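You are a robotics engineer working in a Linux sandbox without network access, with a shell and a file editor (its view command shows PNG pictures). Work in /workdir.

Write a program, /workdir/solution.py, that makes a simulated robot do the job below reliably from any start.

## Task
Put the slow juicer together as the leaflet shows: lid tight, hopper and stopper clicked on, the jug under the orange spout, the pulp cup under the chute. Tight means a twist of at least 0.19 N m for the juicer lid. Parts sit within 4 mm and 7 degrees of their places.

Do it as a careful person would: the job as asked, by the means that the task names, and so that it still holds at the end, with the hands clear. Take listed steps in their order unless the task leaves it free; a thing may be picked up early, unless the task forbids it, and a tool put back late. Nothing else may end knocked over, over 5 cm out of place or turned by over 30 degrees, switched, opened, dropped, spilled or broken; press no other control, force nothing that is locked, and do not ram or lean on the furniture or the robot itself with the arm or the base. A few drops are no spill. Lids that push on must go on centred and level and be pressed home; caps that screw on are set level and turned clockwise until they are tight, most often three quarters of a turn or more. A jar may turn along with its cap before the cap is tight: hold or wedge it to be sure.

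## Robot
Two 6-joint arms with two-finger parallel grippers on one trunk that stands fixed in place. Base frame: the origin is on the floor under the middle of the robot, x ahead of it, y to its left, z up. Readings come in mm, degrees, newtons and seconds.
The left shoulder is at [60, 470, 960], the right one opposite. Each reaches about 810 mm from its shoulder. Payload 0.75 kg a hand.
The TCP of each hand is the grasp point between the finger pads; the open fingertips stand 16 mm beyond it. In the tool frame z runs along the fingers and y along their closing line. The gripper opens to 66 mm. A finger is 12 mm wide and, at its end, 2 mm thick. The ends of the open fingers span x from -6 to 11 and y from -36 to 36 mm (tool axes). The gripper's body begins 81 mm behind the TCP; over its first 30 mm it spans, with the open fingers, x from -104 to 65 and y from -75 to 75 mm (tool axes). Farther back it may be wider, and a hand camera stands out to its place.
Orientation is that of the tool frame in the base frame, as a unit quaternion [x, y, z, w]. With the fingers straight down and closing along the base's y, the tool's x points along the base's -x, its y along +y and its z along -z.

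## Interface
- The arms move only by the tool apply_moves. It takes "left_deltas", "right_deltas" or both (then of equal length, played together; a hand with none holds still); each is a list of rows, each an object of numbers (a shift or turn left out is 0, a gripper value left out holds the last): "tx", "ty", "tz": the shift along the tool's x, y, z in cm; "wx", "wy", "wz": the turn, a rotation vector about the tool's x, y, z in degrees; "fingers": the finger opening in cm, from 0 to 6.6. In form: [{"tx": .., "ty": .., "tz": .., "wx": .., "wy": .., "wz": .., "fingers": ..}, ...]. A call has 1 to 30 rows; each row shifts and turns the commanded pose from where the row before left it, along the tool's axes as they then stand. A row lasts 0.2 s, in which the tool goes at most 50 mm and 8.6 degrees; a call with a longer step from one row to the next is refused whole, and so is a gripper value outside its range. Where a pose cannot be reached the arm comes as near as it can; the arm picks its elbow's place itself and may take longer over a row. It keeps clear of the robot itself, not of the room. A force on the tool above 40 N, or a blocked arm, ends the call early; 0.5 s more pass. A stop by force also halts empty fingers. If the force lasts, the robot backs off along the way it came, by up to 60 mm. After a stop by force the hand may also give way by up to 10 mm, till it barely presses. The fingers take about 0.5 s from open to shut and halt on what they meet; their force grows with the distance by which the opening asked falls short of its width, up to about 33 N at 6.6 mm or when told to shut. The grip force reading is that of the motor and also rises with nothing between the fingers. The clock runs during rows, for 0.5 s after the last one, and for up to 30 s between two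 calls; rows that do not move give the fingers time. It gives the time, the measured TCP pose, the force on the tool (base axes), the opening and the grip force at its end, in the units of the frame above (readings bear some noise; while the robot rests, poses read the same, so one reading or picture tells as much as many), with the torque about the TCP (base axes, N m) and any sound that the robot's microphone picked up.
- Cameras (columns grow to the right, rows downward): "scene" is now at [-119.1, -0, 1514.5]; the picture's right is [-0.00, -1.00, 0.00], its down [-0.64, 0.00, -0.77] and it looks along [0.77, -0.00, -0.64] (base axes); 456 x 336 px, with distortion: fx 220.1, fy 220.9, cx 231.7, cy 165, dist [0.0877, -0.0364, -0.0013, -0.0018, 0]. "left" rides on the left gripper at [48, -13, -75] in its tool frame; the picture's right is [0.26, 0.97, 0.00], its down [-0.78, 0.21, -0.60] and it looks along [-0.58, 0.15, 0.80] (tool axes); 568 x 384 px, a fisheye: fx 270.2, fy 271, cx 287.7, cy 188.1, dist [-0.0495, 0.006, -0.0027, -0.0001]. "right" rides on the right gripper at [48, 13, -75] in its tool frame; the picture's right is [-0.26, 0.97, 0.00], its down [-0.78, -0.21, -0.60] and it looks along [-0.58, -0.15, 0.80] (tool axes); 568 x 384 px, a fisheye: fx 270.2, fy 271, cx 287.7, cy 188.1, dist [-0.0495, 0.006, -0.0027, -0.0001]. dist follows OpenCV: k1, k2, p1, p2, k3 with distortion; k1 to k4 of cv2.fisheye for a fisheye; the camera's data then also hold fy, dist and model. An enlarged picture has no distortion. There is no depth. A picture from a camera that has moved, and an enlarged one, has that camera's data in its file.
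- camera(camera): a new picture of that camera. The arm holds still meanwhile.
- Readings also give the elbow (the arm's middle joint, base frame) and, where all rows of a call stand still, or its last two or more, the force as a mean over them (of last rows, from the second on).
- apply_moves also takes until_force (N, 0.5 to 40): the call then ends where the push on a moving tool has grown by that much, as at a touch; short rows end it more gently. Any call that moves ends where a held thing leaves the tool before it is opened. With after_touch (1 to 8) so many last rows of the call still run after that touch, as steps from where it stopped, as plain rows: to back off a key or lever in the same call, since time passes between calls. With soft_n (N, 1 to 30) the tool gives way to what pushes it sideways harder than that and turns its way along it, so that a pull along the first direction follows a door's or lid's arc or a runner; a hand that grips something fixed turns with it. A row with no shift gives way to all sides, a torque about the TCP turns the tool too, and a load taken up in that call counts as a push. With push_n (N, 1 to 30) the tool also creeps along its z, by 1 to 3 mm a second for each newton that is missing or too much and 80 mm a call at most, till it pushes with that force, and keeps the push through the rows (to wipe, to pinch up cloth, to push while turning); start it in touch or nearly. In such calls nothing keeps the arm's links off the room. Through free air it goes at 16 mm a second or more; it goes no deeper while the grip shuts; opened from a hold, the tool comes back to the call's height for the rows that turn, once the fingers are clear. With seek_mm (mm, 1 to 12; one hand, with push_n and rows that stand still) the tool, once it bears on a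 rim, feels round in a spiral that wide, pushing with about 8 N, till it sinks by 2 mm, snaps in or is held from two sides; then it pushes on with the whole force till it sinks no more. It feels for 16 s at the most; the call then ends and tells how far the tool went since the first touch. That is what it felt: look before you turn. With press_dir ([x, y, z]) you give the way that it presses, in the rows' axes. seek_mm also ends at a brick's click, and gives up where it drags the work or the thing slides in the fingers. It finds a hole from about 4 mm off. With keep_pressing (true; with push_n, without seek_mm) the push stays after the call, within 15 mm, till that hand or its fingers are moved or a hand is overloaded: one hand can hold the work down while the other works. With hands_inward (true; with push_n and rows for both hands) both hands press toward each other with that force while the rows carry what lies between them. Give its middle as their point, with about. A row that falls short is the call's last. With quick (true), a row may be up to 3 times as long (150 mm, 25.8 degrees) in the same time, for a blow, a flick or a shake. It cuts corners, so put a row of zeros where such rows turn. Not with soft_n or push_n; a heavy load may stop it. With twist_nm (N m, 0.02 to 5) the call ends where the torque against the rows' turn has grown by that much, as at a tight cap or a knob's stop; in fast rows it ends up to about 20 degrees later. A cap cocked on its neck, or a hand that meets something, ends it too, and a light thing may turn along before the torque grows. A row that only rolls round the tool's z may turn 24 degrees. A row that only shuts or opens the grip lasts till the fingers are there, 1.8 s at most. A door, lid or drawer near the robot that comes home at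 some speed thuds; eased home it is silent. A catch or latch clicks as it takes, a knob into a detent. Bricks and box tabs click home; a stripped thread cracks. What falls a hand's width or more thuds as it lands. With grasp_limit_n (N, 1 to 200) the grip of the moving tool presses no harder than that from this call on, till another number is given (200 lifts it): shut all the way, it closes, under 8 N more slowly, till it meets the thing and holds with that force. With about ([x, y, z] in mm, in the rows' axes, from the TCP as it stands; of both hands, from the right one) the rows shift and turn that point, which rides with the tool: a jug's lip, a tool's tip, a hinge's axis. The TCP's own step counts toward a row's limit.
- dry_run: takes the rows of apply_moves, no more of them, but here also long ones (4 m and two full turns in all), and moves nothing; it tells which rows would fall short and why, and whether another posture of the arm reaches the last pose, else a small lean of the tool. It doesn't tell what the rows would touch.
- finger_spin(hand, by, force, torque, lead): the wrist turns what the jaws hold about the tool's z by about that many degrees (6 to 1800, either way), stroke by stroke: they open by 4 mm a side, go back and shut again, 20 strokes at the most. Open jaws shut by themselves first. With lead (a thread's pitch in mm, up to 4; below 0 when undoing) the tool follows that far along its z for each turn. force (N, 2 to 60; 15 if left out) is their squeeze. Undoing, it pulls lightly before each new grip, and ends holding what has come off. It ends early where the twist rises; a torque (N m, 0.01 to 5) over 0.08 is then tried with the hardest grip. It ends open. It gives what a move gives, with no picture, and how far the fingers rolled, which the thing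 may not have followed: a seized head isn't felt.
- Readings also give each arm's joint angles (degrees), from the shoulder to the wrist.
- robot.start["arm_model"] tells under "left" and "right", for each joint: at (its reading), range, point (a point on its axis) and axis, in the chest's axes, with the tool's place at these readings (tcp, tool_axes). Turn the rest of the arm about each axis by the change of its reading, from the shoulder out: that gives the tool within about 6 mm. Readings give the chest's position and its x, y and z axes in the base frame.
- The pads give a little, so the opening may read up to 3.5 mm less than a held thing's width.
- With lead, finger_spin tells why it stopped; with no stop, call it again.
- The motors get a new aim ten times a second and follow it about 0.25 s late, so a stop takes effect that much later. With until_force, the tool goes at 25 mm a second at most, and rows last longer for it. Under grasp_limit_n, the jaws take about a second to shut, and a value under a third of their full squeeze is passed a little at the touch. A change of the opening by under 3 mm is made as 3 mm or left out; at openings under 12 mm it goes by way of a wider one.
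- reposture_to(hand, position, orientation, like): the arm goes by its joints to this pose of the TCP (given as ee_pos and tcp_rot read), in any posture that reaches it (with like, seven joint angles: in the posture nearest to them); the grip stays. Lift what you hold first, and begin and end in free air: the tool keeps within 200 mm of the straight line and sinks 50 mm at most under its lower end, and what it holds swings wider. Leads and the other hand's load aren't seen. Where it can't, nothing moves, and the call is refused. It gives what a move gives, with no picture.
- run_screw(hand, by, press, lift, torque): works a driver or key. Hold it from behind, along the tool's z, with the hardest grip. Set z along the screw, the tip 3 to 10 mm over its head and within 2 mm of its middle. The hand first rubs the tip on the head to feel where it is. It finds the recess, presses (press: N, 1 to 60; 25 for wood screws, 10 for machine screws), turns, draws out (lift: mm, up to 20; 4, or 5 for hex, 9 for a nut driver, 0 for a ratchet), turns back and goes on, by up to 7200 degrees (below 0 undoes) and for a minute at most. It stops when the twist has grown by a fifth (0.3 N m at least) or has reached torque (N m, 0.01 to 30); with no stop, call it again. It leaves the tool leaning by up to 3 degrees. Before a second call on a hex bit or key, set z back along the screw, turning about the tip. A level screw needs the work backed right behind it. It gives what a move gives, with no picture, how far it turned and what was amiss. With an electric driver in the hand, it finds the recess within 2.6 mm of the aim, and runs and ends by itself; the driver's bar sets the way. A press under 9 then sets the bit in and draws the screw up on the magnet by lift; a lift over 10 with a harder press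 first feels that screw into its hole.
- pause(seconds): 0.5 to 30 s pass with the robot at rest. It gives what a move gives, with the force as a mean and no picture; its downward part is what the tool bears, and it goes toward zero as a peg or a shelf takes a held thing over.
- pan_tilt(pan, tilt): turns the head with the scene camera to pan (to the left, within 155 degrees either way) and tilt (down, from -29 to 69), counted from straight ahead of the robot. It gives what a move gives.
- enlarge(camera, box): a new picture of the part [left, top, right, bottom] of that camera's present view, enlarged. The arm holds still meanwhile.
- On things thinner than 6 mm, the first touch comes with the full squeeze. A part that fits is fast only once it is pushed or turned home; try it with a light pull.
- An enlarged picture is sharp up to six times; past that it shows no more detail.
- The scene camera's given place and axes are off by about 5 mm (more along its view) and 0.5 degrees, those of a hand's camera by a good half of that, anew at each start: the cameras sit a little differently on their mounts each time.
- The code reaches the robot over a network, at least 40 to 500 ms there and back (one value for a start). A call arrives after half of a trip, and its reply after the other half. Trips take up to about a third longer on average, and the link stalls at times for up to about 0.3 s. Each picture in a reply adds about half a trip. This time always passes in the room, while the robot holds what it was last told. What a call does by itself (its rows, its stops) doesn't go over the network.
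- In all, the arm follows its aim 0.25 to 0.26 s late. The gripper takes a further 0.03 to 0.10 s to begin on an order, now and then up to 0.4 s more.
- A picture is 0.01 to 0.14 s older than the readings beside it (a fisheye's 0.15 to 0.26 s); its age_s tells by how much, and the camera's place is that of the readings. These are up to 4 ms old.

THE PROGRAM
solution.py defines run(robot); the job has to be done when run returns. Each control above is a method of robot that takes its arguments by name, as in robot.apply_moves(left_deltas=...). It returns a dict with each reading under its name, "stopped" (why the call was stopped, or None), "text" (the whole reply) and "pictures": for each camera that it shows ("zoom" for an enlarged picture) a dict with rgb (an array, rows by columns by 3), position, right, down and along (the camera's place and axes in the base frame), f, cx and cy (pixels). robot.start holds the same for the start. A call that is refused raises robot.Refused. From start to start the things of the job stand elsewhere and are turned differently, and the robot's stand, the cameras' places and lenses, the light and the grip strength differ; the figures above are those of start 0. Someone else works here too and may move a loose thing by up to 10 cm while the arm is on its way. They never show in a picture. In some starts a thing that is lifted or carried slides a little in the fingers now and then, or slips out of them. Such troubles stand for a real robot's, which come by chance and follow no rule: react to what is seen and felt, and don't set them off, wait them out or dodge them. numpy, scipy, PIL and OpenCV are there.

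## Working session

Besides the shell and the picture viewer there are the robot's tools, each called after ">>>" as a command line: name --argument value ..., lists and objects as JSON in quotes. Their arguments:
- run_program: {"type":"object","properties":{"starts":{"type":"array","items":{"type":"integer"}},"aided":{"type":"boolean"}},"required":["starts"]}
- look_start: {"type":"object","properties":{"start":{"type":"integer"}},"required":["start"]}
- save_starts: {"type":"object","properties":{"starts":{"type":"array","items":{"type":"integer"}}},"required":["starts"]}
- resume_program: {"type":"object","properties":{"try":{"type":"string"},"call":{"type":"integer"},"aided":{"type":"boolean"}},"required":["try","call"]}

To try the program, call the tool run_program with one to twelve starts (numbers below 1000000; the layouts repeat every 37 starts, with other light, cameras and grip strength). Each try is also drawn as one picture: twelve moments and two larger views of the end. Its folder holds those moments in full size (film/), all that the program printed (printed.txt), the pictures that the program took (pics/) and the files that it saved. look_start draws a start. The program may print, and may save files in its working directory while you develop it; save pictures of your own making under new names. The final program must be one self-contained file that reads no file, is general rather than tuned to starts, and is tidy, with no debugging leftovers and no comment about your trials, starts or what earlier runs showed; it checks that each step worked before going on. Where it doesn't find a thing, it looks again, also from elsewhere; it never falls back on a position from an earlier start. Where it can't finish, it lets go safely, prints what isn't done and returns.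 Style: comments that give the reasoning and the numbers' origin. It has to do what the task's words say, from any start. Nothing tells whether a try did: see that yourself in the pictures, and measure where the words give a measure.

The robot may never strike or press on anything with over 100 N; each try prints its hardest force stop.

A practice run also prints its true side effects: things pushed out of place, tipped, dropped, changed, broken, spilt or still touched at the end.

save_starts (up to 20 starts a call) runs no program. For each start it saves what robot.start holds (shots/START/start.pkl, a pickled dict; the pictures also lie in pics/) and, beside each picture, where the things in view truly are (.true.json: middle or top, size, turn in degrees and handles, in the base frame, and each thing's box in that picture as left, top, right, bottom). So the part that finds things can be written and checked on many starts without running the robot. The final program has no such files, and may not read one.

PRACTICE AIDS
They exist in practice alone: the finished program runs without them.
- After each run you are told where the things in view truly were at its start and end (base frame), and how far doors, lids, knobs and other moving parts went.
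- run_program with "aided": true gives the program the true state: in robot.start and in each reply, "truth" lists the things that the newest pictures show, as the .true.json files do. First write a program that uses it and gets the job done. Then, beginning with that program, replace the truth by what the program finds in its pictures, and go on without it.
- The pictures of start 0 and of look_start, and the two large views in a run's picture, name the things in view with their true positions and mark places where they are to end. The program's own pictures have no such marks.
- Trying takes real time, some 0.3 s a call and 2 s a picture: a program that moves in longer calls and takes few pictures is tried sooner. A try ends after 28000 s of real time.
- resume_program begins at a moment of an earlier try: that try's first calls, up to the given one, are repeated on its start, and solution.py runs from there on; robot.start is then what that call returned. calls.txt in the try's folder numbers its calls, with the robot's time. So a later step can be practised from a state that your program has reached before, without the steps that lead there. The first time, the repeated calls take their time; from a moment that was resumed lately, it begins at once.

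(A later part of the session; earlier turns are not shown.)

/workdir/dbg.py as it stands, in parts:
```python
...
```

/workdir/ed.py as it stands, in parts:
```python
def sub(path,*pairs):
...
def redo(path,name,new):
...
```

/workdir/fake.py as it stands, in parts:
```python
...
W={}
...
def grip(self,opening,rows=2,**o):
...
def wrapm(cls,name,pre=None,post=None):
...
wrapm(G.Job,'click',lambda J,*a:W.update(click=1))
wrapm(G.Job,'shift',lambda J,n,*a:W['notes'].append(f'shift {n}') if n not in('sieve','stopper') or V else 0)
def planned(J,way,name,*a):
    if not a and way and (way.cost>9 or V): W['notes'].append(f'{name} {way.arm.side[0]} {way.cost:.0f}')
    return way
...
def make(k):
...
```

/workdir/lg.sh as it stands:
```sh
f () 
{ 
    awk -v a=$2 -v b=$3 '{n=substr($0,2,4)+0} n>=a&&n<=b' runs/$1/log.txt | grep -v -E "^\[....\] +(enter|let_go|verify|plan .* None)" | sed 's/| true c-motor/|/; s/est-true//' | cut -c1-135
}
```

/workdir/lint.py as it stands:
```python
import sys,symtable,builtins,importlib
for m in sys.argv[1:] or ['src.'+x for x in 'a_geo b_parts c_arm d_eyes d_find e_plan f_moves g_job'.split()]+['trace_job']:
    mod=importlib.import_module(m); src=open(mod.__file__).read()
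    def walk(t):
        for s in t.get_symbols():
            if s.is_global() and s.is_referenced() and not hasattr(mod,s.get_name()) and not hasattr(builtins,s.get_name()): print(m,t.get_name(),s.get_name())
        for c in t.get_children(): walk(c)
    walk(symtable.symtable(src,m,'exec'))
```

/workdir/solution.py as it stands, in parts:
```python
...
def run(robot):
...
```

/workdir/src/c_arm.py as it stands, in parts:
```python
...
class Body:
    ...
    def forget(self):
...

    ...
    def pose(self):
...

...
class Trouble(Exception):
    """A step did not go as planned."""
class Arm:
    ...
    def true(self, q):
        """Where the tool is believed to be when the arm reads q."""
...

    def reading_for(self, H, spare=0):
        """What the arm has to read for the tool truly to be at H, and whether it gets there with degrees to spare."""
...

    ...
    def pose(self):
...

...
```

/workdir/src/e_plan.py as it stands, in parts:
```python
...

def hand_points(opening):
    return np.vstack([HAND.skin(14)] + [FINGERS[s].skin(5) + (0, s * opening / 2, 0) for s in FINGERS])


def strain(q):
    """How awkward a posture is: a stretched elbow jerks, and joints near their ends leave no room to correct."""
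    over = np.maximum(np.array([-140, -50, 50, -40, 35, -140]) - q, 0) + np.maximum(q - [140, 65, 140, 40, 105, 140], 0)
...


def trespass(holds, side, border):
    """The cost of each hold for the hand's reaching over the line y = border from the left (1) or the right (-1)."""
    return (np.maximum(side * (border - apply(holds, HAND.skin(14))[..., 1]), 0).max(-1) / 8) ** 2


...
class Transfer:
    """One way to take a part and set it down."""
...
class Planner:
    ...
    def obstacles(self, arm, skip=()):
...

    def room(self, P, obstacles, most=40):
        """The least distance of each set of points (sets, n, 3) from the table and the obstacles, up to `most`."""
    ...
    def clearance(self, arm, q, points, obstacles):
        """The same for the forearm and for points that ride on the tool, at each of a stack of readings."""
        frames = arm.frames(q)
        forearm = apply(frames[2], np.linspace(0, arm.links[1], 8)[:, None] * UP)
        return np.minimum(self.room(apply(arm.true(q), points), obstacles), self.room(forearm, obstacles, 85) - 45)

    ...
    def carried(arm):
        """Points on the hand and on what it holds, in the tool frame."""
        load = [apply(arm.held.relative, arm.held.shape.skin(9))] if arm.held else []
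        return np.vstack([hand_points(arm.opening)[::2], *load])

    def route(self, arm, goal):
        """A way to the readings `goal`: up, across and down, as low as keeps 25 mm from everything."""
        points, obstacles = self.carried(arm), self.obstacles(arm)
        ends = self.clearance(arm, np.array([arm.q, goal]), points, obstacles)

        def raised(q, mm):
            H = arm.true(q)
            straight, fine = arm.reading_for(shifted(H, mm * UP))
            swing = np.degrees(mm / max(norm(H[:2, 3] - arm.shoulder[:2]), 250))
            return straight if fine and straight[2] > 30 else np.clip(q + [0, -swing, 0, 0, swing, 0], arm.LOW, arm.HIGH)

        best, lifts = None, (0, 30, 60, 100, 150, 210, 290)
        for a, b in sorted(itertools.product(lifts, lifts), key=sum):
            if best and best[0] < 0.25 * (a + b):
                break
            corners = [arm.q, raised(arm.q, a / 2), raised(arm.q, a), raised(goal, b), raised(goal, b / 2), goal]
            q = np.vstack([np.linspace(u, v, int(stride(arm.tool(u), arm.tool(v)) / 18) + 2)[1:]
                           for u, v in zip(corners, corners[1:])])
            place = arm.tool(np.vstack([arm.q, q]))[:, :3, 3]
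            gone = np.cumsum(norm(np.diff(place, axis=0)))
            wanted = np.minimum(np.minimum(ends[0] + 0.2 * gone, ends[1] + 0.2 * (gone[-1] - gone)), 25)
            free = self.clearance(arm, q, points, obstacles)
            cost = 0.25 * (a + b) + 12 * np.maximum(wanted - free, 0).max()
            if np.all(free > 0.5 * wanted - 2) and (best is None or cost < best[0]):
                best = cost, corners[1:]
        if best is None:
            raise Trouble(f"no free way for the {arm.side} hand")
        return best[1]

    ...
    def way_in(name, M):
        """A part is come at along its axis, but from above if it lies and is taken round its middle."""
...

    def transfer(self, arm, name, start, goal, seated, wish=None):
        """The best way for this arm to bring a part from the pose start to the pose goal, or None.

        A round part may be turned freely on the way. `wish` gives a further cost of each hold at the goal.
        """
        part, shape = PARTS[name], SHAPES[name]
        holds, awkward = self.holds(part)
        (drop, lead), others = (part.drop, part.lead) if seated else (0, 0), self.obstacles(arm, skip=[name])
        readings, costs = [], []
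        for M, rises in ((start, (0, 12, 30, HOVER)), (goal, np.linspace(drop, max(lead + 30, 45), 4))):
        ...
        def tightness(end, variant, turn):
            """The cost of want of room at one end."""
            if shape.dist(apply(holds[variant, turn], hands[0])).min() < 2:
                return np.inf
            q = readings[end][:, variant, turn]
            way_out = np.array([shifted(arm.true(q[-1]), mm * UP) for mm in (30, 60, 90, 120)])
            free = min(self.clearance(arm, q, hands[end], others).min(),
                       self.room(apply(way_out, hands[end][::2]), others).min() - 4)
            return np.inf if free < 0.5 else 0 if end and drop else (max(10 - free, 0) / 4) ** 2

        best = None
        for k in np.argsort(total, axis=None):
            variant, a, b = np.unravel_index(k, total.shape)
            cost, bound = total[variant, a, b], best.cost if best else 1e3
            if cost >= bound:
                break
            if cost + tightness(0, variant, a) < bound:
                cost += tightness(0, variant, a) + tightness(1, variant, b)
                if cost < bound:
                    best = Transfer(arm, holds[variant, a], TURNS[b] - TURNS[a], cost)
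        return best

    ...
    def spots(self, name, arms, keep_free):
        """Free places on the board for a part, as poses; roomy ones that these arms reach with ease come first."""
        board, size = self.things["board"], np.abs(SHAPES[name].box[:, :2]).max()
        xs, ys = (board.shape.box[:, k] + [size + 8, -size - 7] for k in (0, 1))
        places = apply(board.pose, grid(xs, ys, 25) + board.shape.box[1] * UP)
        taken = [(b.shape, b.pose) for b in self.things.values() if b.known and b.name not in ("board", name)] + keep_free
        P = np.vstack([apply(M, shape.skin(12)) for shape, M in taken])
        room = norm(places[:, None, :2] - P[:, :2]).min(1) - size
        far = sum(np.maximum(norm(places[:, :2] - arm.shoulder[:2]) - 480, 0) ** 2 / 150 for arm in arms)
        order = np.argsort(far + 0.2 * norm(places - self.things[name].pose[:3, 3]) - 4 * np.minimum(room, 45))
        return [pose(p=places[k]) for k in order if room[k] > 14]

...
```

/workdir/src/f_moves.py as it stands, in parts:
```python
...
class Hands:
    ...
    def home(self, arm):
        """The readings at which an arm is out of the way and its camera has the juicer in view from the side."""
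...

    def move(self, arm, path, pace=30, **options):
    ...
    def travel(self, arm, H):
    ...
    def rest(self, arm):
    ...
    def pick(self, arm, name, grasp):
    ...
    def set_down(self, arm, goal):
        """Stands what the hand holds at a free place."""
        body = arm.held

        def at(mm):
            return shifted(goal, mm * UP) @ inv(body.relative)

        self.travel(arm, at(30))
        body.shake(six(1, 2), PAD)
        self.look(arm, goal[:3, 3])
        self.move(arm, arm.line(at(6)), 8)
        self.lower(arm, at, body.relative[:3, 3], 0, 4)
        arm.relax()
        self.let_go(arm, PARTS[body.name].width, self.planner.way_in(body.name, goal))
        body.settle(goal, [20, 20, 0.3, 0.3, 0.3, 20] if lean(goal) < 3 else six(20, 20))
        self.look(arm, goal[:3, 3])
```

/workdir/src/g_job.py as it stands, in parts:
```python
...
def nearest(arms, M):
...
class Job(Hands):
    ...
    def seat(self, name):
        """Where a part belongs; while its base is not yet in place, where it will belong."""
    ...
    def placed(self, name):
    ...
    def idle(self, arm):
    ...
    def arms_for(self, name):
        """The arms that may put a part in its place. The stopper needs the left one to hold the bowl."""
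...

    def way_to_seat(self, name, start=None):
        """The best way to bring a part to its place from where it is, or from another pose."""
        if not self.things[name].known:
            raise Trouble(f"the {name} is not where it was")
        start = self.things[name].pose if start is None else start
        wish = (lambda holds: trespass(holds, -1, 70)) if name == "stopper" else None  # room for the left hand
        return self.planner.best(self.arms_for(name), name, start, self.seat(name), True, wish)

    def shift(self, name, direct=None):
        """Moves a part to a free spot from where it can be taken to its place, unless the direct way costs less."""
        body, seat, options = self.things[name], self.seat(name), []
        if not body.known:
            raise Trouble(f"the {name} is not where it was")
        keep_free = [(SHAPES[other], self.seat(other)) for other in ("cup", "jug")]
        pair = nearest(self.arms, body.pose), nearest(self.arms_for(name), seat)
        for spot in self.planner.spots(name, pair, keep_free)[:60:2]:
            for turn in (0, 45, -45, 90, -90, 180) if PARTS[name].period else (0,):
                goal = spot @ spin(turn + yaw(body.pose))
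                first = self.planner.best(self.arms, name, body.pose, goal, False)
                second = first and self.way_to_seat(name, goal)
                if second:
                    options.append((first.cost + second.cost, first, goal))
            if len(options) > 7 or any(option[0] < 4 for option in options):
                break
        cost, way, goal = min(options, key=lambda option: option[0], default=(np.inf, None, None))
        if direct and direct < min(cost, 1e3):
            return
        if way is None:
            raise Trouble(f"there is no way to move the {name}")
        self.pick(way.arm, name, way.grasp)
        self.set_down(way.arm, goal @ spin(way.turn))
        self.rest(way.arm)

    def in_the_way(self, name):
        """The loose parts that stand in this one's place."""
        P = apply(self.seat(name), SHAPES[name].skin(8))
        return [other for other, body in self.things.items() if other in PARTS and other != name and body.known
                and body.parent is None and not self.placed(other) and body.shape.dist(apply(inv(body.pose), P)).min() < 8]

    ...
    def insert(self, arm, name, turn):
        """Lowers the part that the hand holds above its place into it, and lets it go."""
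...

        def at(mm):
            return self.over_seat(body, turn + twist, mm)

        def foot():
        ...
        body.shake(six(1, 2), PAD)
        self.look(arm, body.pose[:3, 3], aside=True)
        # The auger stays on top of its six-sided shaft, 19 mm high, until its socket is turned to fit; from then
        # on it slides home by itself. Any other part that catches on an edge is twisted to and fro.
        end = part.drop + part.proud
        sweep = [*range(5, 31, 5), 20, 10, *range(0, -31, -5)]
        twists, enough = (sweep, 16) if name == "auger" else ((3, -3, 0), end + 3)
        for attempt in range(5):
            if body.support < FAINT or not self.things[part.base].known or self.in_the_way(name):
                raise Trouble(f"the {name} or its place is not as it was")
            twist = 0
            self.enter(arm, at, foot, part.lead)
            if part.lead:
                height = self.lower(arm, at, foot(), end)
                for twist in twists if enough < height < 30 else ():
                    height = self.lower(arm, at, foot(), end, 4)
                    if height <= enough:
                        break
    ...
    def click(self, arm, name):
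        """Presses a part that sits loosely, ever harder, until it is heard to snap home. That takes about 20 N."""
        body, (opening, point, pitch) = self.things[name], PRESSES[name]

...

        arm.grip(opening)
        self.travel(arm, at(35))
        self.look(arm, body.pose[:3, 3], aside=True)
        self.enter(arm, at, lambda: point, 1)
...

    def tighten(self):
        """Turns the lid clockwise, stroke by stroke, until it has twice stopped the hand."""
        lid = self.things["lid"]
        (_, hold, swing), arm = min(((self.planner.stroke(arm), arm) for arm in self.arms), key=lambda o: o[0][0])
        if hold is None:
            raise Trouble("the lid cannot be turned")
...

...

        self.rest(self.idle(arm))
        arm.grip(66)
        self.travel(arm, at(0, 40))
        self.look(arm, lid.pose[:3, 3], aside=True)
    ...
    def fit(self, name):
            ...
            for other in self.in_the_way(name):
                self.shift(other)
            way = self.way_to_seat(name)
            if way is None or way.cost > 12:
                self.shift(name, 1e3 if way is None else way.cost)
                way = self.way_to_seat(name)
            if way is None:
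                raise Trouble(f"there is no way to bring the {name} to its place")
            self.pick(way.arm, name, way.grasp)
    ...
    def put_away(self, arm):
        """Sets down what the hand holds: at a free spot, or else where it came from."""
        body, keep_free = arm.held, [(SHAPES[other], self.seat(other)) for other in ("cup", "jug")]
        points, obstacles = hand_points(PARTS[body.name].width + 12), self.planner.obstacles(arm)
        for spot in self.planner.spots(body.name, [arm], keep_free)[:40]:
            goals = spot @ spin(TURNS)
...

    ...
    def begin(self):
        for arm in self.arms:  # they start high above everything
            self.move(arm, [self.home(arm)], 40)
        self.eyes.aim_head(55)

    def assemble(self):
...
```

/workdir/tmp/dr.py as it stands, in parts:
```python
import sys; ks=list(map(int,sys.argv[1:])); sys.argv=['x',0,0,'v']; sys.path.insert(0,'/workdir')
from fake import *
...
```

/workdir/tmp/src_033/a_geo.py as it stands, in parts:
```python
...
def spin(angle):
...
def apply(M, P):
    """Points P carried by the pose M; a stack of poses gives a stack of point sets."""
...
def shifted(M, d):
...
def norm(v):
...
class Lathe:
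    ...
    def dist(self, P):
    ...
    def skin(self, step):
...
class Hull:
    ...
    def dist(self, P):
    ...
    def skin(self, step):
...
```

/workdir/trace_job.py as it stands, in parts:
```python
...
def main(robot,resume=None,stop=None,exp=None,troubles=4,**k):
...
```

```bash
cd /workdir; cat > tmp/a.py <<'E'
import sys; sys.argv=['x',0,0]; sys.path.insert(0,'/workdir')
from fake import *
import src.e_plan as EP
J,new=make(5); P=J.planner
J.belief.x[:]=0
for a in J.arms: a.q=J.home(a)
def best_at(arm,M):
    holds,aw=P.holds(PARTS['stopper']); holds,aw=holds[9:18],aw[9:18]; others=P.obstacles(arm,['stopper'])
    poses=np.array([shifted(M@holds,r*UP) for r in (0,25,55)]); q,fine=arm.reading_for(poses,3)
    cost=np.where(fine.all(0),(strain(q[0])+strain(q[-1]))/2+aw[:,None],np.inf); out=(99,0,0)
    pts=hand_points(48)[::2]
    for k in np.argsort(cost,axis=None)[:25]:
        v,t=np.unravel_index(k,cost.shape)
        if cost[v,t]>out[0]: break
        free=P.room(apply(np.array([shifted(M@holds[v,t],r*UP) for r in (0,25,55,85,115,145)]),pts),[o for o in others if o[0] is not SHAPES['board']]).min()
        c=cost[v,t]+(max(22-free,0)/5)**2
        if c<out[0]: out=(c,free,cost[v,t])
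    return out
for mx,my in ((471,120),(471,70),(471,20),(471,-30),(471,-80),(421,70),(421,20)):
    new=np.array([mx,my,0]); J.things['board'].put(pose(p=new+(85,0,745)),six(0,0)); J.things['motor'].put(pose(p=new+(0,0,757)),six(0,0))
    for n in PARTS: J.things[n].forget()
    for n in ('cup','jug','sieve','bowl'): J.things[n].put(J.seat(n),six(0,0))
    res=[]
    for x,y in [(x,y) for x in (-68,-50) for y in range(-240,241,15)]+[(x,y) for x in (100,125) for y in range(-120,121,30)]:
        M=pose(p=new+(x,y,757))
        if P.room(apply(M,SHAPES['stopper'].skin(5))[None]+[0,0,30],P.obstacles(J.arms[0],['board']))[0]<10: continue
        a=best_at(J.arms[0],M); b=best_at(J.arms[1],M) if a[0]<30 else a
        res.append((round(a[0]+b[0]),x,y,round(a[1]),round(b[1])))
    print(mx,my,sorted(res)[:4])
E
python3 tmp/a.py
```

```text
471 120 [(1, -68, -225, 25, 26), (1, -68, -210, 21, 26), (1, -68, -195, 25, 26), (2, -68, -240, 26, 22)]
471 70 [(3, -68, -210, 23, 26), (4, -68, -195, 16, 26), (6, -68, -180, 17, 26), (10, -50, -210, 10, 26)]
471 20 [(7, -68, 150, 20, 12), (9, -68, 105, 10, 16), (10, -68, 120, 10, 16), (17, -68, 90, 4, 17)]
471 -30 [(2, -68, 165, 26, 23), (3, -68, 120, 16, 22), (3, -68, 150, 20, 19), (3, -68, 180, 26, 17)]
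471 -80 [(1, -68, 150, 20, 22), (1, -68, 165, 23, 20), (1, -68, 180, 23, 23), (1, -68, 195, 26, 26)]
421 70 [(2, -68, -210, 21, 26), (3, -68, -225, 25, 26), (3, -68, -195, 16, 25), (5, -68, -240, 14, 22)]
421 20 [(6, -68, 165, 17, 14), (7, -68, 150, 17, 12), (12, -68, 135, 8, 16), (14, -68, -210, 7, 26)]
```

```bash
cd /workdir; cat > tmp/e1.py <<'E'
from ed import *
sub('e_plan','def transfer(self, arm, name, start, goal, seated, wish=None):','def transfer(self, arm, name, start, goal, seated, wish=None, bound=60):',
'to the pose goal, or None.','to the pose goal; None if all cost more than `bound`.',
'''            return np.inf if free < 0.5 else 0 if end and drop else (max(10 - free, 0) / 4) ** 2
''','''            if end and seated:  # there the neighbours are near by design, and the hand is guided by the part
                return np.inf if free < 0.5 else 0 if drop else (max(10 - free, 0) / 4) ** 2
            return np.inf if free < 0.5 else (max(20 - free, 0) / 5) ** 2
''',
'''            free = min(self.clearance(arm, q, hands[end], others).min(),
                       self.room(apply(way_out, hands[end][::2]), others).min() - 4)
''','''            free = min(self.clearance(arm, q[1:], hands[end], others).min(),
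                       self.clearance(arm, q[:1], hands[end], others)[0] * (1 if end and seated else 2),
                       self.room(apply(way_out, hands[end][::2]), others).min() - 4)
''',
'''            cost, bound = total[variant, a, b], best.cost if best else 1e3
''','''            cost = total[variant, a, b]
''',
'best = Transfer(arm, holds[variant, a], TURNS[b] - TURNS[a], cost)','best, bound = Transfer(arm, holds[variant, a], TURNS[b] - TURNS[a], cost), cost',
'''            if np.all(free > 0.5 * wanted - 2) and''','''            if np.all(free > least - 2) and''',
'''            wanted = np.minimum(np.minimum(ends[0] + 0.2 * gone, ends[1] + 0.2 * (gone[-1] - gone)), 25)
''','''            wanted, least = (np.minimum(np.minimum(share * ends[0] + rate * gone, share * ends[1] + rate * (gone[-1] - gone)), most)
                             for share, rate, most in ((1, 0.2, 25), (0.5, 0.04, 12)))
''')
redo('e_plan','best','''
    def best(self, arms, *job, bound=60):
        """The cheapest transfer by any of these arms, or None."""
        ways = [self.transfer(arm, *job, bound=bound) for arm in arms]
        return min(filter(None, ways), key=lambda way: way.cost, default=None)
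''')
redo('g_job','shift','''
    def shift(self, name, bound=60):
        """Moves a part to a free spot from where it can be taken to its place. Tells whether one costs less than `bound`."""
        body, best = self.things[name], None
        if not body.known:
            raise Trouble(f"the {name} is not where it was")
        pair = nearest(self.arms, body.pose), nearest(self.arms_for(name), self.seat(name))
        for spot in self.spots(name, pair)[:50]:
            for turn in (0, 45, -45, 90, -90, 180) if PARTS[name].period else (0,):
                goal = spot @ spin(turn + yaw(body.pose))
                second = self.way_to_seat(name, goal, bound)
                first = second and self.planner.best(self.arms, name, body.pose, goal, False, bound=bound - second.cost)
                if first:
                    best, bound = (first, goal), first.cost + second.cost - 0.5
            if bound < 4:
                break
        if best:
            way, goal = best
            self.pick(way.arm, name, way.grasp)
            self.set_down(way.arm, goal @ spin(way.turn))
            self.rest(way.arm)
        return best is not None
''')
sub('g_job','def way_to_seat(self, name, start=None):','def way_to_seat(self, name, start=None, bound=60):','True, wish)','True, wish, bound=bound)',
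'''    def shift(self''','''    def spots(self, name, arms):
        return self.planner.spots(name, arms, [(SHAPES[other], self.seat(other)) for other in ("cup", "jug")])

    def shift(self''',
'''                self.shift(other)
''','''                if not self.shift(other):
                    raise Trouble(f"there is no way to move the {other}")
''',
'''            if way is None or way.cost > 12:
                self.shift(name, 1e3 if way is None else way.cost)
''','''            if (way is None or way.cost > 14) and self.shift(name, way.cost - 4 if way else 60):
''',
'''        body, keep_free = arm.held, [(SHAPES[other], self.seat(other)) for other in ("cup", "jug")]
''','''        body = arm.held
''','self.planner.spots(body.name, [arm], keep_free)','self.spots(body.name, [arm])',
'''        def at(mm):
            top = apply(body.pose, body.shape.box[1] * UP) + mm * UP
''','''        def at(mm):
            top = apply(body.pose, body.shape.box[1] * UP) + mm * UP
''',
'''        arm.grip(opening)
        self.travel(arm, at(35))
''','''        while pitch < 60 and not arm.reading_for(at(35), 5)[1]:
            pitch += 5
        arm.grip(opening)
        self.travel(arm, at(35))
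''')
sub('fake.py',"wrapm(G.Job,'shift',lambda J,n,*a:W['notes'].append(f'shift {n}') if n not in('sieve','stopper') or V else 0)","""def sd(J,arm,goal):
    W['notes'].append(f'{arm.held.name[:4]}>{(goal[:2,3]-J.things["motor"].pose[:2,3]).round().astype(int)}')
wrapm(G.Job,'set_down',sd)""","way.cost>9","way.cost>7")
E
PYTHONPATH=. python3 tmp/e1.py;  (python3 fake.py 5,25,29,31,32,38,2,4 - > tmp/f0.txt 2>&1 & python3 fake.py 39,43,59,51,0,1,3,19 - > tmp/f1.txt 2>&1; wait); cat tmp/f0.txt tmp/f1.txt
```

```text
Still running in the background as job /tmp/bash_jobs.1000/92670379379b (pid 7534).
```

```bash
cd /workdir; cat tmp/f0.txt tmp/f1.txt; kill -- -$(cat /tmp/bash_jobs.1000/92670379379b/pid); cat > tmp/a.py <<'E'
import sys; sys.argv=['x',0,0]; sys.path.insert(0,'/workdir')
from fake import *
import cProfile,pstats
J,new=make(3)
cProfile.run('J.assemble()','tmp/prof'); pstats.Stats('tmp/prof').sort_stats('cumtime').print_stats(14)
E
timeout 300 python3 tmp/a.py | cut -c1-130 | tail -22
```

```text
5 [471  70] 240 77s stop>[ -65 -205]
25 [471  20] 239 66s stop>[-65  95]
29 [471  70] 245 44s siev>[ -35 -225]; stop>[ -65 -205]; strainer l 12
31 [471  70] 248 45s siev>[ -35 -250]; stop>[ -65 -180]
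32 [471 120] 257 22s siev>[ -35 -225]; stop>[ -65 -180]; !!lid: the lid cannot be turned.; hopp>[ -30 -245]
38 [471  70] 242 51s stop>[ -65 -180]
2 [471 -80] 246 63s siev>[ -10 -250]; stop>[-65 145]; cage l 12
4 [471 -30] 236 66s stop>[-65  95]
39 [471  70] 55 127s !!stopper: there is no way to bring the stopper to its place.
43 [471 120] 55 176s !!stopper: there is no way to bring the stopper to its place.
59 [471  70] 55 135s !!stopper: there is no way to bring the stopper to its place.
51 [471 -80] 115 91s siev>[  15 -250]; stop>[-65 170]; !!strainer: there is no way to bring the strainer to its place.
0 [421 -30] 245 34s siev>[ -35 -225]; stop>[-65  95]
1 [421 120] 251 64s siev>[ -35 -225]; stop>[ -65 -180]; hopper r 8
         25414498 function calls (25394050 primitive calls) in 129.783 seconds

   Ordered by: cumulative time
   List reduced from 367 to 14 due to restriction <14>

   ncalls  tottime  percall  cumtime  percall filename:lineno(function)
        1    0.000    0.000  129.783  129.783 {built-in method builtins.exec}
        1    0.000    0.000  129.783  129.783 <string>:1(<module>)
        1    0.000    0.000  129.783  129.783 /workdir/src/g_job.py:304(assemble)
        1    0.001    0.001  129.677  129.677 /workdir/src/g_job.py:308(work)
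    89/11    0.002    0.000  128.268   11.661 /workdir/fake.py:46(g)
       11    0.001    0.000  128.267   11.661 /workdir/src/g_job.py:234(fit)
      139    0.582    0.004  104.999    0.755 /workdir/src/e_plan.py:118(transfer)
       95    0.013    0.000  104.926    1.104 /workdir/src/e_plan.py:168(best)
        1    0.002    0.002  103.730  103.730 /workdir/src/g_job.py:61(shift)
     6487    0.509    0.000  102.414    0.016 /workdir/src/e_plan.py:142(tightness)
    33362   26.384    0.001  102.219    0.003 /workdir/src/e_plan.py:48(room)
    13443    0.441    0.000   89.993    0.007 /workdir/src/e_plan.py:58(clearance)
       62    0.001    0.000   59.868    0.966 /workdir/src/g_job.py:50(way_to_seat)
   608892   22.772    0.000   24.516    0.000 /workdir/src/a_geo.py:50(apply)
```

```bash
cd /workdir; cat > tmp/e1.py <<'E'
from ed import *
redo('e_plan','room','''
    def room(self, P, obstacles, most=25):
        """The least distance of each set of points (sets, n, 3) from the table and the obstacles, up to `most`."""
        flat = P.reshape(-1, 3)
        least = np.minimum(flat[:, 2] - self.things["board"].pose[2, 3], most)
        x, y, z = columns = np.ascontiguousarray(flat.T)
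        low, high = columns.min(1), columns.max(1)
        for shape, M in obstacles:
            middle, half = apply(M, shape.middle), np.abs(M[:3, :3]) @ (shape.box[1] - shape.middle) + most
            if np.all((middle + half > low) & (middle - half < high)):
                k = np.nonzero((abs(x - middle[0]) < half[0]) & (abs(y - middle[1]) < half[1]) & (abs(z - middle[2]) < half[2]))[0]
                if len(k):
                    least[k] = np.minimum(least[k], shape.dist(apply(inv(M), flat[k])))
        return least.reshape(P.shape[:-1]).min(-1)
''')
sub('e_plan','self.room(forearm, obstacles, 85) - 45','self.room(forearm, obstacles, 70) - 45',
'''            way_out = np.array([shifted(arm.true(q[-1]), mm * UP) for mm in (30, 60, 90, 120)])
            free = min(self.clearance(arm, q[1:], hands[end], others).min(),
                       self.clearance(arm, q[:1], hands[end], others)[0] * (1 if end and seated else 2),
                       self.room(apply(way_out, hands[end][::2]), others).min() - 4)
''','''            free = self.clearance(arm, q, hands[end], others)
            free[0] *= 1 if end and seated else 2  # the fingertips come near the ground in any case
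            free = free.min()
            if free > 0.5:
                way_out = np.array([shifted(arm.true(q[-1]), mm * UP) for mm in (30, 60, 90, 120)])
                free = min(free, self.room(apply(way_out, hands[end][::2]), others).min() - 4)
''',
'''def hand_points(opening):
    return np.vstack([HAND.skin(14)] + [FINGERS[s].skin(5) + (0, s * opening / 2, 0) for s in FINGERS])
''','''def hand_points(opening):
    """Points on the hand: dense at the fingertips, sparser farther up."""
    fingers = [np.vstack([P[P[:, 2] > -20], Q[Q[:, 2] <= -20]]) + (0, s * opening / 2, 0)
               for s in FINGERS for P, Q in [(FINGERS[s].skin(4), FINGERS[s].skin(10))]]
    return np.vstack([HAND.skin(18), *fingers])
''','hands[end][::2]','hands[end]','hand_points(arm.opening)[::2]','hand_points(arm.opening)',
'HAND.skin(14))[..., 1]','HAND.skin(18))[..., 1]')
E
PYTHONPATH=. python3 tmp/e1.py; timeout 300 python3 tmp/a.py | cut -c1-130 | tail -16; python3 -c "
from src.e_plan import *
print(len(hand_points(30)),len(HAND.skin(18)),len(HAND.skin(14))+2*len(FINGERS[1].skin(5)))"
```

```text
        1    0.000    0.000   28.568   28.568 {built-in method builtins.exec}
        1    0.000    0.000   28.568   28.568 <string>:1(<module>)
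        1    0.000    0.000   28.568   28.568 /workdir/src/g_job.py:304(assemble)
        1    0.001    0.001   28.519   28.519 /workdir/src/g_job.py:308(work)
    89/11    0.002    0.000   28.125    2.557 /workdir/fake.py:46(g)
       11    0.001    0.000   28.125    2.557 /workdir/src/g_job.py:234(fit)
        1    0.002    0.002   20.310   20.310 /workdir/src/g_job.py:61(shift)
      139    0.353    0.003   19.145    0.138 /workdir/src/e_plan.py:125(transfer)
       95    0.010    0.000   19.116    0.201 /workdir/src/e_plan.py:177(best)
     7106    0.159    0.000   17.880    0.003 /workdir/src/e_plan.py:65(clearance)
     6559    0.126    0.000   17.143    0.003 /workdir/src/e_plan.py:149(tightness)
    15682    4.475    0.000   15.068    0.001 /workdir/src/e_plan.py:51(room)
       62    0.001    0.000   12.691    0.205 /workdir/src/g_job.py:50(way_to_seat)
       42    0.087    0.002    6.663    0.159 /workdir/src/e_plan.py:77(route)


659 235 1238
```

```bash
cd /workdir; cat > tmp/a.py <<'E'
import sys; sys.argv=['x',0,0]; sys.path.insert(0,'/workdir')
from fake import *
for k,n in ((39,'stopper'),(43,'stopper'),(59,'stopper'),(51,'strainer')):
    J,new=make(k); P=J.planner; b=J.things[n]; arm=J.arms[0]
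    for a in J.arms: a.q=J.home(a)
    print(k,n,apply(b.pose,b.shape.middle).round(),'axis',b.pose[:3,2].round(2),'reach',norm(b.pose[:2,3]-arm.shoulder[:2]).round(),'rel',(b.pose[:3,3]-new).round())
    holds,aw=P.holds(PARTS[n]); M=b.pose
    q,fine=arm.reading_for(np.array([shifted(M@holds,r*P.way_in(n,M)) for r in (0,12,30,55)]),1.5)
    res=[]
    for v,t in zip(*np.nonzero(fine.all(0))):
        c=P.clearance(arm,q[:,v,t],hand_points(PARTS[n].width+24),P.obstacles(arm,[n]))
        own=b.shape.dist(apply(holds[v,t],hand_points(PARTS[n].width+24))).min()
        res.append((round(c.min(),1),round(own,1),int(v),int(t),round(strain(q[0,v,t]),1)))
    print('  ',fine[0].sum(),len(res),[tuple(map(float,r)) for r in sorted(res)[::-1][:5]])
E
python3 tmp/a.py
```

```text
39 stopper [742. 371. 757.] axis [ 0.32 -0.79  0.51] reach 683.0 rel [266. 312. 749.]
   18 18 [(-5.5, 12.6, 20.0, 1.0, 3.5), (-5.5, 12.6, 0.0, 13.0, 3.4), (-5.7, 12.6, 20.0, 2.0, 1.9), (-5.8, 12.6, 2.0, 14.0, 1.0), (-5.8, 12.6, 1.0, 14.0, 0.9)]
43 stopper [660. 409. 771.] axis [0. 0. 1.] reach 603.0 rel [189. 289. 757.]
   139 135 [(5.2, 12.3, 11.0, 3.0, 3.3), (3.2, 12.2, 9.0, 15.0, 3.1), (2.0, 12.3, 11.0, 18.0, 2.9), (-0.2, 12.3, 11.0, 2.0, 1.7), (-0.3, 12.1, 14.0, 3.0, 1.1)]
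59 stopper [742. 371. 757.] axis [-0.24  0.82  0.51] reach 694.0 rel [274. 289. 749.]
   32 31 [(-5.8, 12.4, 4.0, 9.0, 0.9), (-5.8, 12.1, 14.0, 21.0, 1.2), (-5.9, 12.5, 3.0, 9.0, 1.7), (-5.9, 12.2, 16.0, 21.0, 0.8), (-5.9, 12.2, 5.0, 9.0, 0.7)]
51 strainer [744. 295. 787.] axis [0.24 0.   0.97] reach 698.0 rel [265. 375. 754.]
   35 28 [(25.0, 2.5, 28.0, 5.0, 1.4), (25.0, 2.5, 28.0, 4.0, 0.9), (25.0, 2.5, 28.0, 3.0, 1.7), (25.0, 2.5, 13.0, 7.0, 1.3), (25.0, 2.5, 13.0, 6.0, 0.8)]
```

```bash
cd /workdir; cat > tmp/e1.py <<'E'
from ed import *
sub('g_job','''        lid = self.things["lid"]
''','''        lid = self.things["lid"]
        self.rest(*self.arms)
''','''        self.rest(self.idle(arm))
        arm.grip(66)
        self.travel(arm, at(0, 40))''','''        self.travel(arm, at(0, 40))''',
'''                for arm in self.arms:
                    self.rest(arm)
            except''','''                self.rest(*self.arms)
            except''',
'''                second = self.way_to_seat(name, goal, bound)
                first = second and self.planner.best(self.arms, name, body.pose, goal, False, bound=bound - second.cost)
                if first:
                    best, bound = (first, goal), first.cost + second.cost - 0.5
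''','''                second = self.way_to_seat(name, goal, bound)
                rest = second.cost if second else 40  # if the seat is still out of reach, a further move may help
                first = rest < bound and self.planner.best(self.arms, name, body.pose, goal, False, bound=bound - rest)
                if first:
                    best, bound = (first, goal), first.cost + rest - 0.5
''',
'''            way = self.way_to_seat(name)
            if (way is None or way.cost > 14) and self.shift(name, way.cost - 4 if way else 60):
                way = self.way_to_seat(name)
''','''            way = self.way_to_seat(name)
            for _ in range(2):
                if (way and way.cost < 14) or not self.shift(name, way.cost - 4 if way else 70):
                    break
                way = self.way_to_seat(name)
''','def shift(self, name, bound=60)','def shift(self, name, bound=70)')
redo('f_moves','rest','''
    def rest(self, *arms):
        for arm in arms:
            if np.abs(arm.q - self.home(arm)).max() > 3:
                self.move(arm, self.planner.route(arm, self.home(arm)), 40)
            if arm.opening < 60:  # open fingers hide less
                arm.grip(66)
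''')
sub('f_moves','''        for arm in self.arms:
            self.rest(arm)
        whole''','''        self.rest(*self.arms)
        whole''')
E
PYTHONPATH=. python3 tmp/e1.py; cat > solution.py <<'E'
import os, sys
os.environ['OMP_NUM_THREADS']=os.environ['OPENBLAS_NUM_THREADS']='1'
sys.path.insert(0,'/workdir')
from trace_job import *
def run(robot):
    main(robot)
E
(python3 fake.py 43,32,1 - > tmp/f0.txt 2>&1 & python3 fake.py 51,0,19 - > tmp/f1.txt 2>&1; wait); cat tmp/f0.txt tmp/f1.txt; rm -f runs/03[0-5]*/look*.pkl runs/033*/pics/*
```

```text
43 [471 120] 55 54s !!stopper: there is no way to bring the stopper to its place.
32 [471 120] 256 9s siev>[ -35 -225]; stop>[ -65 -180]; hopp>[ -30 -245]
1 [421 120] 248 11s siev>[ -35 -225]; stop>[ -65 -180]; hopper r 8
51 [471 -80] 255 20s siev>[  15 -250]; stop>[-65 170]; stra>[-22 288]; pusher l 8
0 [421 -30] 246 13s siev>[ -35 -225]; stop>[-65  95]
19 [371 -30] 235 27s stop>[-65  95]
```

```bash
cd /workdir; cat > tmp/e1.py <<'E'
from ed import *
sub('g_job','''            for _ in range(2):
                if (way and way.cost < 14) or not self.shift(name, way.cost - 4 if way else 70):
                    break
                way = self.way_to_seat(name)
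''','''            for _ in range(3):
                if way and (way.cost < 14 or not self.shift(name, way.cost - 4)):
                    break
                if not (way or self.shift(name) or any(map(self.shift, self.neighbours(name, self.things[name].pose, 70)))):
                    break
                way = self.way_to_seat(name)
''','self.in_the_way(name):\n                if not','self.neighbours(name, self.seat(name), 8):\n                if not',
'or self.in_the_way(name):','or self.neighbours(name, self.seat(name), 8):')
redo('g_job','in_the_way','''
    def neighbours(self, name, M, within):
        """The loose parts that are so near this one when it is at M, the nearest first."""
        P = apply(M, SHAPES[name].skin(8))
        gaps = {other: body.shape.dist(apply(inv(body.pose), P)).min() for other, body in self.things.items()
                if other in PARTS and other != name and body.known and body.parent is None and not self.placed(other)}
        return [other for other in sorted(gaps, key=gaps.get) if gaps[other] < within]
''')
sub('e_plan','''        order = np.argsort(far + 0.2 * norm(places - self.things[name].pose[:3, 3]) - 4 * np.minimum(room, 45))
        return [pose(p=places[k]) for k in order if room[k] > 14]''','''        way = norm(places - self.things[name].pose[:3, 3])
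        order = np.argsort(far + 0.2 * way - 4 * np.minimum(room, 45))
        return [pose(p=places[k]) for k in order if room[k] > 14 and way[k] > 50]''')
E
PYTHONPATH=. python3 tmp/e1.py; python3 fake.py 43 - ; python3 lint.py
```

```text
43 [471 120] 257 27s cage>[  3 338]; stop>[ -65 -180]; hopp>[ -30 -245]
src.b_parts top side
src.b_parts top x
src.b_parts top z
src.b_parts top y
```

>>> run_program --starts '[0,2,4,5,7,19]' --aided true

```text
start 0: the program ran to its end; ended at 941 s after 561 calls; force stops 0; side effects: ju pulp is still touched; picture: runs/036_start0/film.png
truly, at the start (base frame, mm): juice jug middle [424.0, -383.0, 803.0], turned -24.0 degrees; froth sieve middle [438.0, -194.0, 772.0], turned 168.0 degrees; pulp cup middle [479.0, 232.0, 807.0], turned 95.0 degrees; juicer bowl middle [604.0, -31.0, 796.0], turned -90.0 degrees; wiper cage middle [604.0, 165.0, 788.0], turned -90.0 degrees; juicer strainer middle [674.0, 332.0, 791.0], turned 53.0 degrees; juicer auger middle [520.0, 403.0, 782.0], turned -9.0 degrees; juicer pusher middle [430.0, 403.0, 795.0], turned 2.0 degrees; spout stopper middle [406.0, 227.0, 771.0], turned -106.0 degrees; juicer lid middle [590.0, -257.0, 794.0], turned -166.0 degrees; juicer hopper middle [642.0, -411.0, 782.0], turned -13.0 degrees; juicer motor middle [421.0, -30.0, 838.0], turned -90.0 degrees; long bamboo board middle [506.0, -30.0, 751.0], turned -90.0 degrees
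truly, at the end (base frame, mm): juice jug middle [405.0, -142.0, 803.0], turned -90.0 degrees; froth sieve middle [420.0, -142.0, 844.0], turned 169.0 degrees; pulp cup middle [422.0, 90.0, 962.0], turned 89.0 degrees; juicer bowl middle [427.0, -61.0, 940.0], turned -96.0 degrees; wiper cage middle [604.0, 166.0, 788.0], turned -90.0 degrees; juicer strainer middle [674.0, 333.0, 791.0], turned 53.0 degrees; juicer auger middle [520.0, 403.0, 782.0], turned -9.0 degrees; juicer pusher middle [430.0, 403.0, 795.0], turned 2.0 degrees; spout stopper middle [416.0, -141.0, 882.0], turned -144.0 degrees; juicer lid middle [589.0, -256.0, 794.0], turned -166.0 degrees; juicer hopper middle [641.0, -410.0, 782.0], turned -13.0 degrees; juicer motor middle [420.0, -28.0, 838.0], turned -90.0 degrees; long bamboo board middle [505.0, -29.0, 751.0], turned -90.0 degrees
Trying again: there is no way to move the sieve.
Trying again: there is no way to bring the stopper to its place.
Trying again: the right arm was stopped: out of reach.
Trying again: no free way for the left hand.

start 2: the program ran to its end; ended at 1080 s after 576 calls; force stops 0; side effects: ju pulp is still touched; picture: runs/036_start2/film.png
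truly, at the start (base frame, mm): juice jug middle [401.0, -458.0, 803.0], turned -47.0 degrees; froth sieve middle [455.0, -255.0, 772.0], turned -171.0 degrees; pulp cup middle [393.0, 314.0, 807.0], turned -33.0 degrees; juicer bowl middle [654.0, -81.0, 796.0], turned -90.0 degrees; wiper cage middle [668.0, 109.0, 788.0], turned -95.0 degrees; juicer strainer middle [646.0, 307.0, 791.0], turned 71.0 degrees; juicer auger middle [526.0, 142.0, 794.0], turned -90.0 degrees; juicer pusher middle [428.0, 142.0, 807.0], turned -90.0 degrees; spout stopper middle [500.0, 342.0, 757.0], turned -4.0 degrees; juicer lid middle [633.0, -282.0, 794.0], turned -90.0 degrees; juicer hopper middle [665.0, -460.0, 782.0], turned 17.0 degrees; juicer motor middle [471.0, -80.0, 838.0], turned -90.0 degrees; long bamboo board middle [556.0, -80.0, 751.0], turned -90.0 degrees
truly, at the end (base frame, mm): juice jug middle [455.0, -190.0, 803.0], turned -92.0 degrees; froth sieve middle [471.0, -190.0, 844.0], turned -144.0 degrees; pulp cup middle [479.0, 263.0, 847.0], turned -64.0 degrees; juicer bowl middle [466.0, -117.0, 941.0], turned -93.0 degrees; wiper cage middle [667.0, 110.0, 788.0], turned -95.0 degrees; juicer strainer middle [646.0, 308.0, 791.0], turned 71.0 degrees; juicer auger middle [525.0, 143.0, 794.0], turned -90.0 degrees; juicer pusher middle [427.0, 143.0, 807.0], turned -90.0 degrees; spout stopper middle [462.0, -193.0, 876.0], turned -63.0 degrees; juicer lid middle [632.0, -281.0, 794.0], turned -90.0 degrees; juicer hopper middle [664.0, -459.0, 782.0], turned 17.0 degrees; juicer motor middle [470.0, -78.0, 838.0], turned -91.0 degrees; long bamboo board middle [555.0, -79.0, 751.0], turned -90.0 degrees
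Trying again: there is no way to move the sieve.
Trying again: there is no way to bring the stopper to its place.
Trying again: no free way for the left hand.
Trying again: no free way for the left hand.

start 4: the program ran to its end; ended at 1998 s after 930 calls; force stops 0; side effects: none; picture: runs/036_start4/film.png
truly, at the start (base frame, mm): juice jug middle [448.0, -361.0, 803.0], turned 0.0 degrees; froth sieve middle [479.0, -241.0, 772.0], turned -11.0 degrees; pulp cup middle [365.0, 309.0, 803.0], turned 70.0 degrees; juicer bowl middle [654.0, -31.0, 796.0], turned -90.0 degrees; wiper cage middle [654.0, 165.0, 788.0], turned -90.0 degrees; juicer strainer middle [721.0, 365.0, 787.0], turned -117.0 degrees; juicer auger middle [520.0, 402.0, 782.0], turned -85.0 degrees; juicer pusher middle [425.0, 213.0, 807.0], turned 141.0 degrees; spout stopper middle [522.0, 203.0, 771.0], turned -112.0 degrees; juicer lid middle [654.0, -245.0, 794.0], turned -90.0 degrees; juicer hopper middle [572.0, -391.0, 782.0], turned -149.0 degrees; juicer motor middle [471.0, -30.0, 838.0], turned -90.0 degrees; long bamboo board middle [556.0, -30.0, 751.0], turned -90.0 degrees
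truly, at the end (base frame, mm): juice jug middle [454.0, -142.0, 803.0], turned -91.0 degrees; froth sieve middle [470.0, -142.0, 844.0], turned 4.0 degrees; pulp cup middle [469.0, 79.0, 807.0], turned 66.0 degrees; juicer bowl middle [470.0, -35.0, 921.0], turned -91.0 degrees; wiper cage middle [470.0, -30.0, 921.0], turned -102.0 degrees; juicer strainer middle [470.0, -30.0, 924.0], turned -162.0 degrees; juicer pusher middle [470.0, -29.0, 1021.0], turned -158.0 degrees; spout stopper middle [468.0, -134.0, 906.0], turned -112.0 degrees; juicer lid middle [470.0, -29.0, 983.0], turned -64.0 degrees; juicer hopper middle [470.0, -29.0, 1031.0], turned -90.0 degrees
Trying again: there is no way to bring the stopper to its place.
The juicer is put together.

start 5: the program ran to its end; ended at 1642 s after 949 calls; force stops 0; side effects: none; picture: runs/036_start5/film.png
truly, at the start (base frame, mm): juice jug middle [455.0, -301.0, 803.0], turned 125.0 degrees; froth sieve middle [401.0, -101.0, 772.0], turned -133.0 degrees; pulp cup middle [538.0, 409.0, 807.0], turned 167.0 degrees; juicer bowl middle [654.0, 69.0, 796.0], turned -90.0 degrees; wiper cage middle [654.0, 265.0, 788.0], turned -90.0 degrees; juicer strainer middle [676.0, 445.0, 791.0], turned 35.0 degrees; juicer auger middle [543.0, 305.0, 794.0], turned -178.0 degrees; juicer pusher middle [416.0, 403.0, 807.0], turned -87.0 degrees; spout stopper middle [425.0, 482.0, 759.0], turned -159.0 degrees; juicer lid middle [654.0, -145.0, 794.0], turned -90.0 degrees; juicer hopper middle [602.0, -372.0, 770.0], turned 130.0 degrees; juicer motor middle [471.0, 70.0, 838.0], turned -90.0 degrees; long bamboo board middle [556.0, 70.0, 751.0], turned -90.0 degrees
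truly, at the end (base frame, mm): juice jug middle [455.0, -42.0, 803.0], turned -90.0 degrees; froth sieve middle [471.0, -41.0, 844.0], turned -134.0 degrees; pulp cup middle [470.0, 179.0, 807.0], turned 141.0 degrees; juicer bowl middle [471.0, 64.0, 921.0], turned -90.0 degrees; wiper cage middle [472.0, 71.0, 921.0], turned -91.0 degrees; juicer strainer middle [473.0, 69.0, 924.0], turned 6.0 degrees; juicer pusher middle [472.0, 71.0, 1021.0], turned 154.0 degrees; spout stopper middle [471.0, -35.0, 906.0], turned -102.0 degrees; juicer lid middle [471.0, 70.0, 983.0], turned 55.0 degrees; juicer hopper middle [471.0, 70.0, 1031.0], turned -116.0 degrees
Trying again: the cup is not where it was.
Trying again: there is no way to bring the stopper to its place.
The juicer is put together.

start 7: the program ran to its end; ended at 1791 s after 813 calls; force stops 0; side effects: none; picture: runs/036_start7/film.png
truly, at the start (base frame, mm): juice jug middle [420.0, -307.0, 803.0], turned -25.0 degrees; froth sieve middle [343.0, -105.0, 772.0], turned -44.0 degrees; pulp cup middle [471.0, 304.0, 807.0], turned -98.0 degrees; juicer bowl middle [604.0, 69.0, 796.0], turned -90.0 degrees; wiper cage middle [604.0, 265.0, 788.0], turned -90.0 degrees; juicer strainer middle [617.0, 487.0, 787.0], turned -152.0 degrees; juicer auger middle [364.0, 300.0, 794.0], turned -109.0 degrees; juicer pusher middle [411.0, 540.0, 771.0], turned -33.0 degrees; spout stopper middle [481.0, 466.0, 771.0], turned -111.0 degrees; juicer lid middle [604.0, -145.0, 794.0], turned -90.0 degrees; juicer hopper middle [608.0, -309.0, 782.0], turned 15.0 degrees; juicer motor middle [421.0, 70.0, 838.0], turned -90.0 degrees; long bamboo board middle [506.0, 70.0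, 751.0], turned -90.0 degrees
truly, at the end (base frame, mm): juice jug middle [403.0, -42.0, 803.0], turned -90.0 degrees; froth sieve middle [419.0, -42.0, 844.0], turned -42.0 degrees; pulp cup middle [421.0, 180.0, 807.0], turned -113.0 degrees; juicer bowl middle [420.0, 64.0, 921.0], turned -90.0 degrees; wiper cage middle [420.0, 71.0, 921.0], turned -89.0 degrees; juicer strainer middle [419.0, 70.0, 924.0], turned 145.0 degrees; juicer pusher middle [421.0, 71.0, 1021.0], turned 140.0 degrees; spout stopper middle [420.0, -34.0, 906.0], turned 127.0 degrees; juicer lid middle [420.0, 71.0, 983.0], turned 13.0 degrees; juicer hopper middle [420.0, 71.0, 1031.0], turned -12.0 degrees
Trying again: there is no way to bring the stopper to its place.
The juicer is put together.

start 19: the program ran to its end; ended at 685 s after 284 calls; force stops 0; side effects: none; picture: runs/036_start19/film.png
truly, at the start (base frame, mm): juice jug middle [348.0, -361.0, 803.0], turned 0.0 degrees; froth sieve middle [418.0, -229.0, 772.0], turned -121.0 degrees; pulp cup middle [403.0, 404.0, 801.0], turned -106.0 degrees; juicer bowl middle [554.0, -31.0, 796.0], turned -90.0 degrees; wiper cage middle [554.0, 165.0, 788.0], turned -90.0 degrees; juicer strainer middle [535.0, 301.0, 791.0], turned 95.0 degrees; juicer auger middle [426.0, 192.0, 794.0], turned -90.0 degrees; juicer pusher middle [311.0, 212.0, 807.0], turned 124.0 degrees; spout stopper middle [642.0, 271.0, 756.0], turned -153.0 degrees; juicer lid middle [554.0, -245.0, 794.0], turned -90.0 degrees; juicer hopper middle [529.0, -459.0, 776.0], turned 82.0 degrees; juicer motor middle [371.0, -30.0, 838.0], turned -90.0 degrees; long bamboo board middle [456.0, -30.0, 751.0],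 turned -90.0 degrees
truly, at the end (base frame, mm): juice jug middle [354.0, -143.0, 803.0], turned -89.0 degrees; froth sieve middle [369.0, -142.0, 844.0], turned -103.0 degrees; pulp cup middle [370.0, 79.0, 807.0], turned -163.0 degrees; juicer bowl middle [371.0, -36.0, 921.0], turned -90.0 degrees; wiper cage middle [554.0, 165.0, 788.0], turned -90.0 degrees; juicer strainer middle [535.0, 301.0, 791.0], turned 95.0 degrees; juicer auger middle [426.0, 192.0, 794.0], turned -90.0 degrees; juicer pusher middle [311.0, 212.0, 807.0], turned 124.0 degrees; spout stopper middle [440.0, 311.0, 769.0], turned 15.0 degrees; juicer lid middle [554.0, -245.0, 794.0], turned -90.0 degrees; juicer hopper middle [529.0, -459.0, 776.0], turned 82.0 degrees; juicer motor middle [371.0, -30.0, 838.0], turned -90.0 degrees; long bamboo board middle [456.0, -30.0, 751.0], turned -90.0 degrees
Trying again: the fingers did not shut on the stopper as they should.
Trying again: the fingers did not shut on the stopper as they should.
Trying again: the left arm was stopped: out of reach.
Trying again: the fingers did not shut on the stopper as they should.
```

```bash
cd /workdir; . ./lg.sh; grep -n -E "FIT|PRINT|END|GONE|refind|shift|!!|>>" runs/036_start0/log.txt | cut -d: -f2- | cut -c1-150; echo; grep -E "FIT|PRINT|END|GONE|refind|shift|!!|>>" runs/036_start2/log.txt | cut -c1-150
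```

```text
[  16] == FIT cup t 40.3 cpu 23 00:46:57
[  63] == FIT jug t 120.0 cpu 43 00:48:36
[  63] shift sieve 
[  89] PRINT Trying again: there is no way to move the sieve.
[  89] == FIT jug t 172.1 cpu 51 00:49:27
[ 135] == FIT sieve t 246.1 cpu 70 00:51:05
[ 187] == FIT bowl t 335.2 cpu 95 00:53:04
[ 242] == FIT stopper t 428.5 cpu 126 00:55:11
[ 242] shift stopper 
[ 269] PRINT Trying again: there is no way to bring the stopper to its place.
[ 269] == FIT stopper t 485.0 cpu 142 00:56:17
[ 271]      >> apply_moves  ['right hand out of reach, approached as far as the arm can: row 9 (row 9: joint 5 at its end (1 is at the shoulder); shor
[ 271]   !! Trouble('the right arm was stopped: out of reach')
[ 271] PRINT Trying again: the right arm was stopped: out of reach.
[ 275] == FIT stopper t 498.5 cpu 144 00:56:28
[ 457]     GONE [('strainer', 0.23)]
[ 458]     refind strainer False
[ 526]     >> apply_moves  ['heard: snap']
[ 545] == FIT cup t 906.5 cpu 246 01:08:27
[ 561] PRINT Trying again: no free way for the left hand.
[ 561] END t 940.9 cpu 255 01:09:04

[  16] == FIT cup t 43.6 cpu 28 00:47:09
[  69] == FIT jug t 154.0 cpu 52 00:49:09
[  69] shift sieve 
[  93] PRINT Trying again: there is no way to move the sieve.
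[  93] == FIT jug t 199.6 cpu 60 00:49:57
[ 169] == FIT sieve t 335.7 cpu 103 00:53:24
[ 176]      GONE [('cage', 0.2)]
[ 177]      refind cage True
[ 222] == FIT bowl t 434.9 cpu 137 00:55:45
[ 282] == FIT stopper t 548.0 cpu 168 00:58:11
[ 282] shift stopper 
[ 312] PRINT Trying again: there is no way to bring the stopper to its place.
[ 312] == FIT stopper t 624.5 cpu 190 00:59:31
[ 523]     >> apply_moves  ['heard: snap']
[ 535] == FIT cup t 996.9 cpu 261 01:09:44
[ 550] PRINT Trying again: no free way for the left hand.
[ 563] == FIT cup t 1055.5 cpu 272 01:10:35
[ 576] PRINT Trying again: no free way for the left hand.
[ 576] END t 1078.8 cpu 278 01:10:58
```

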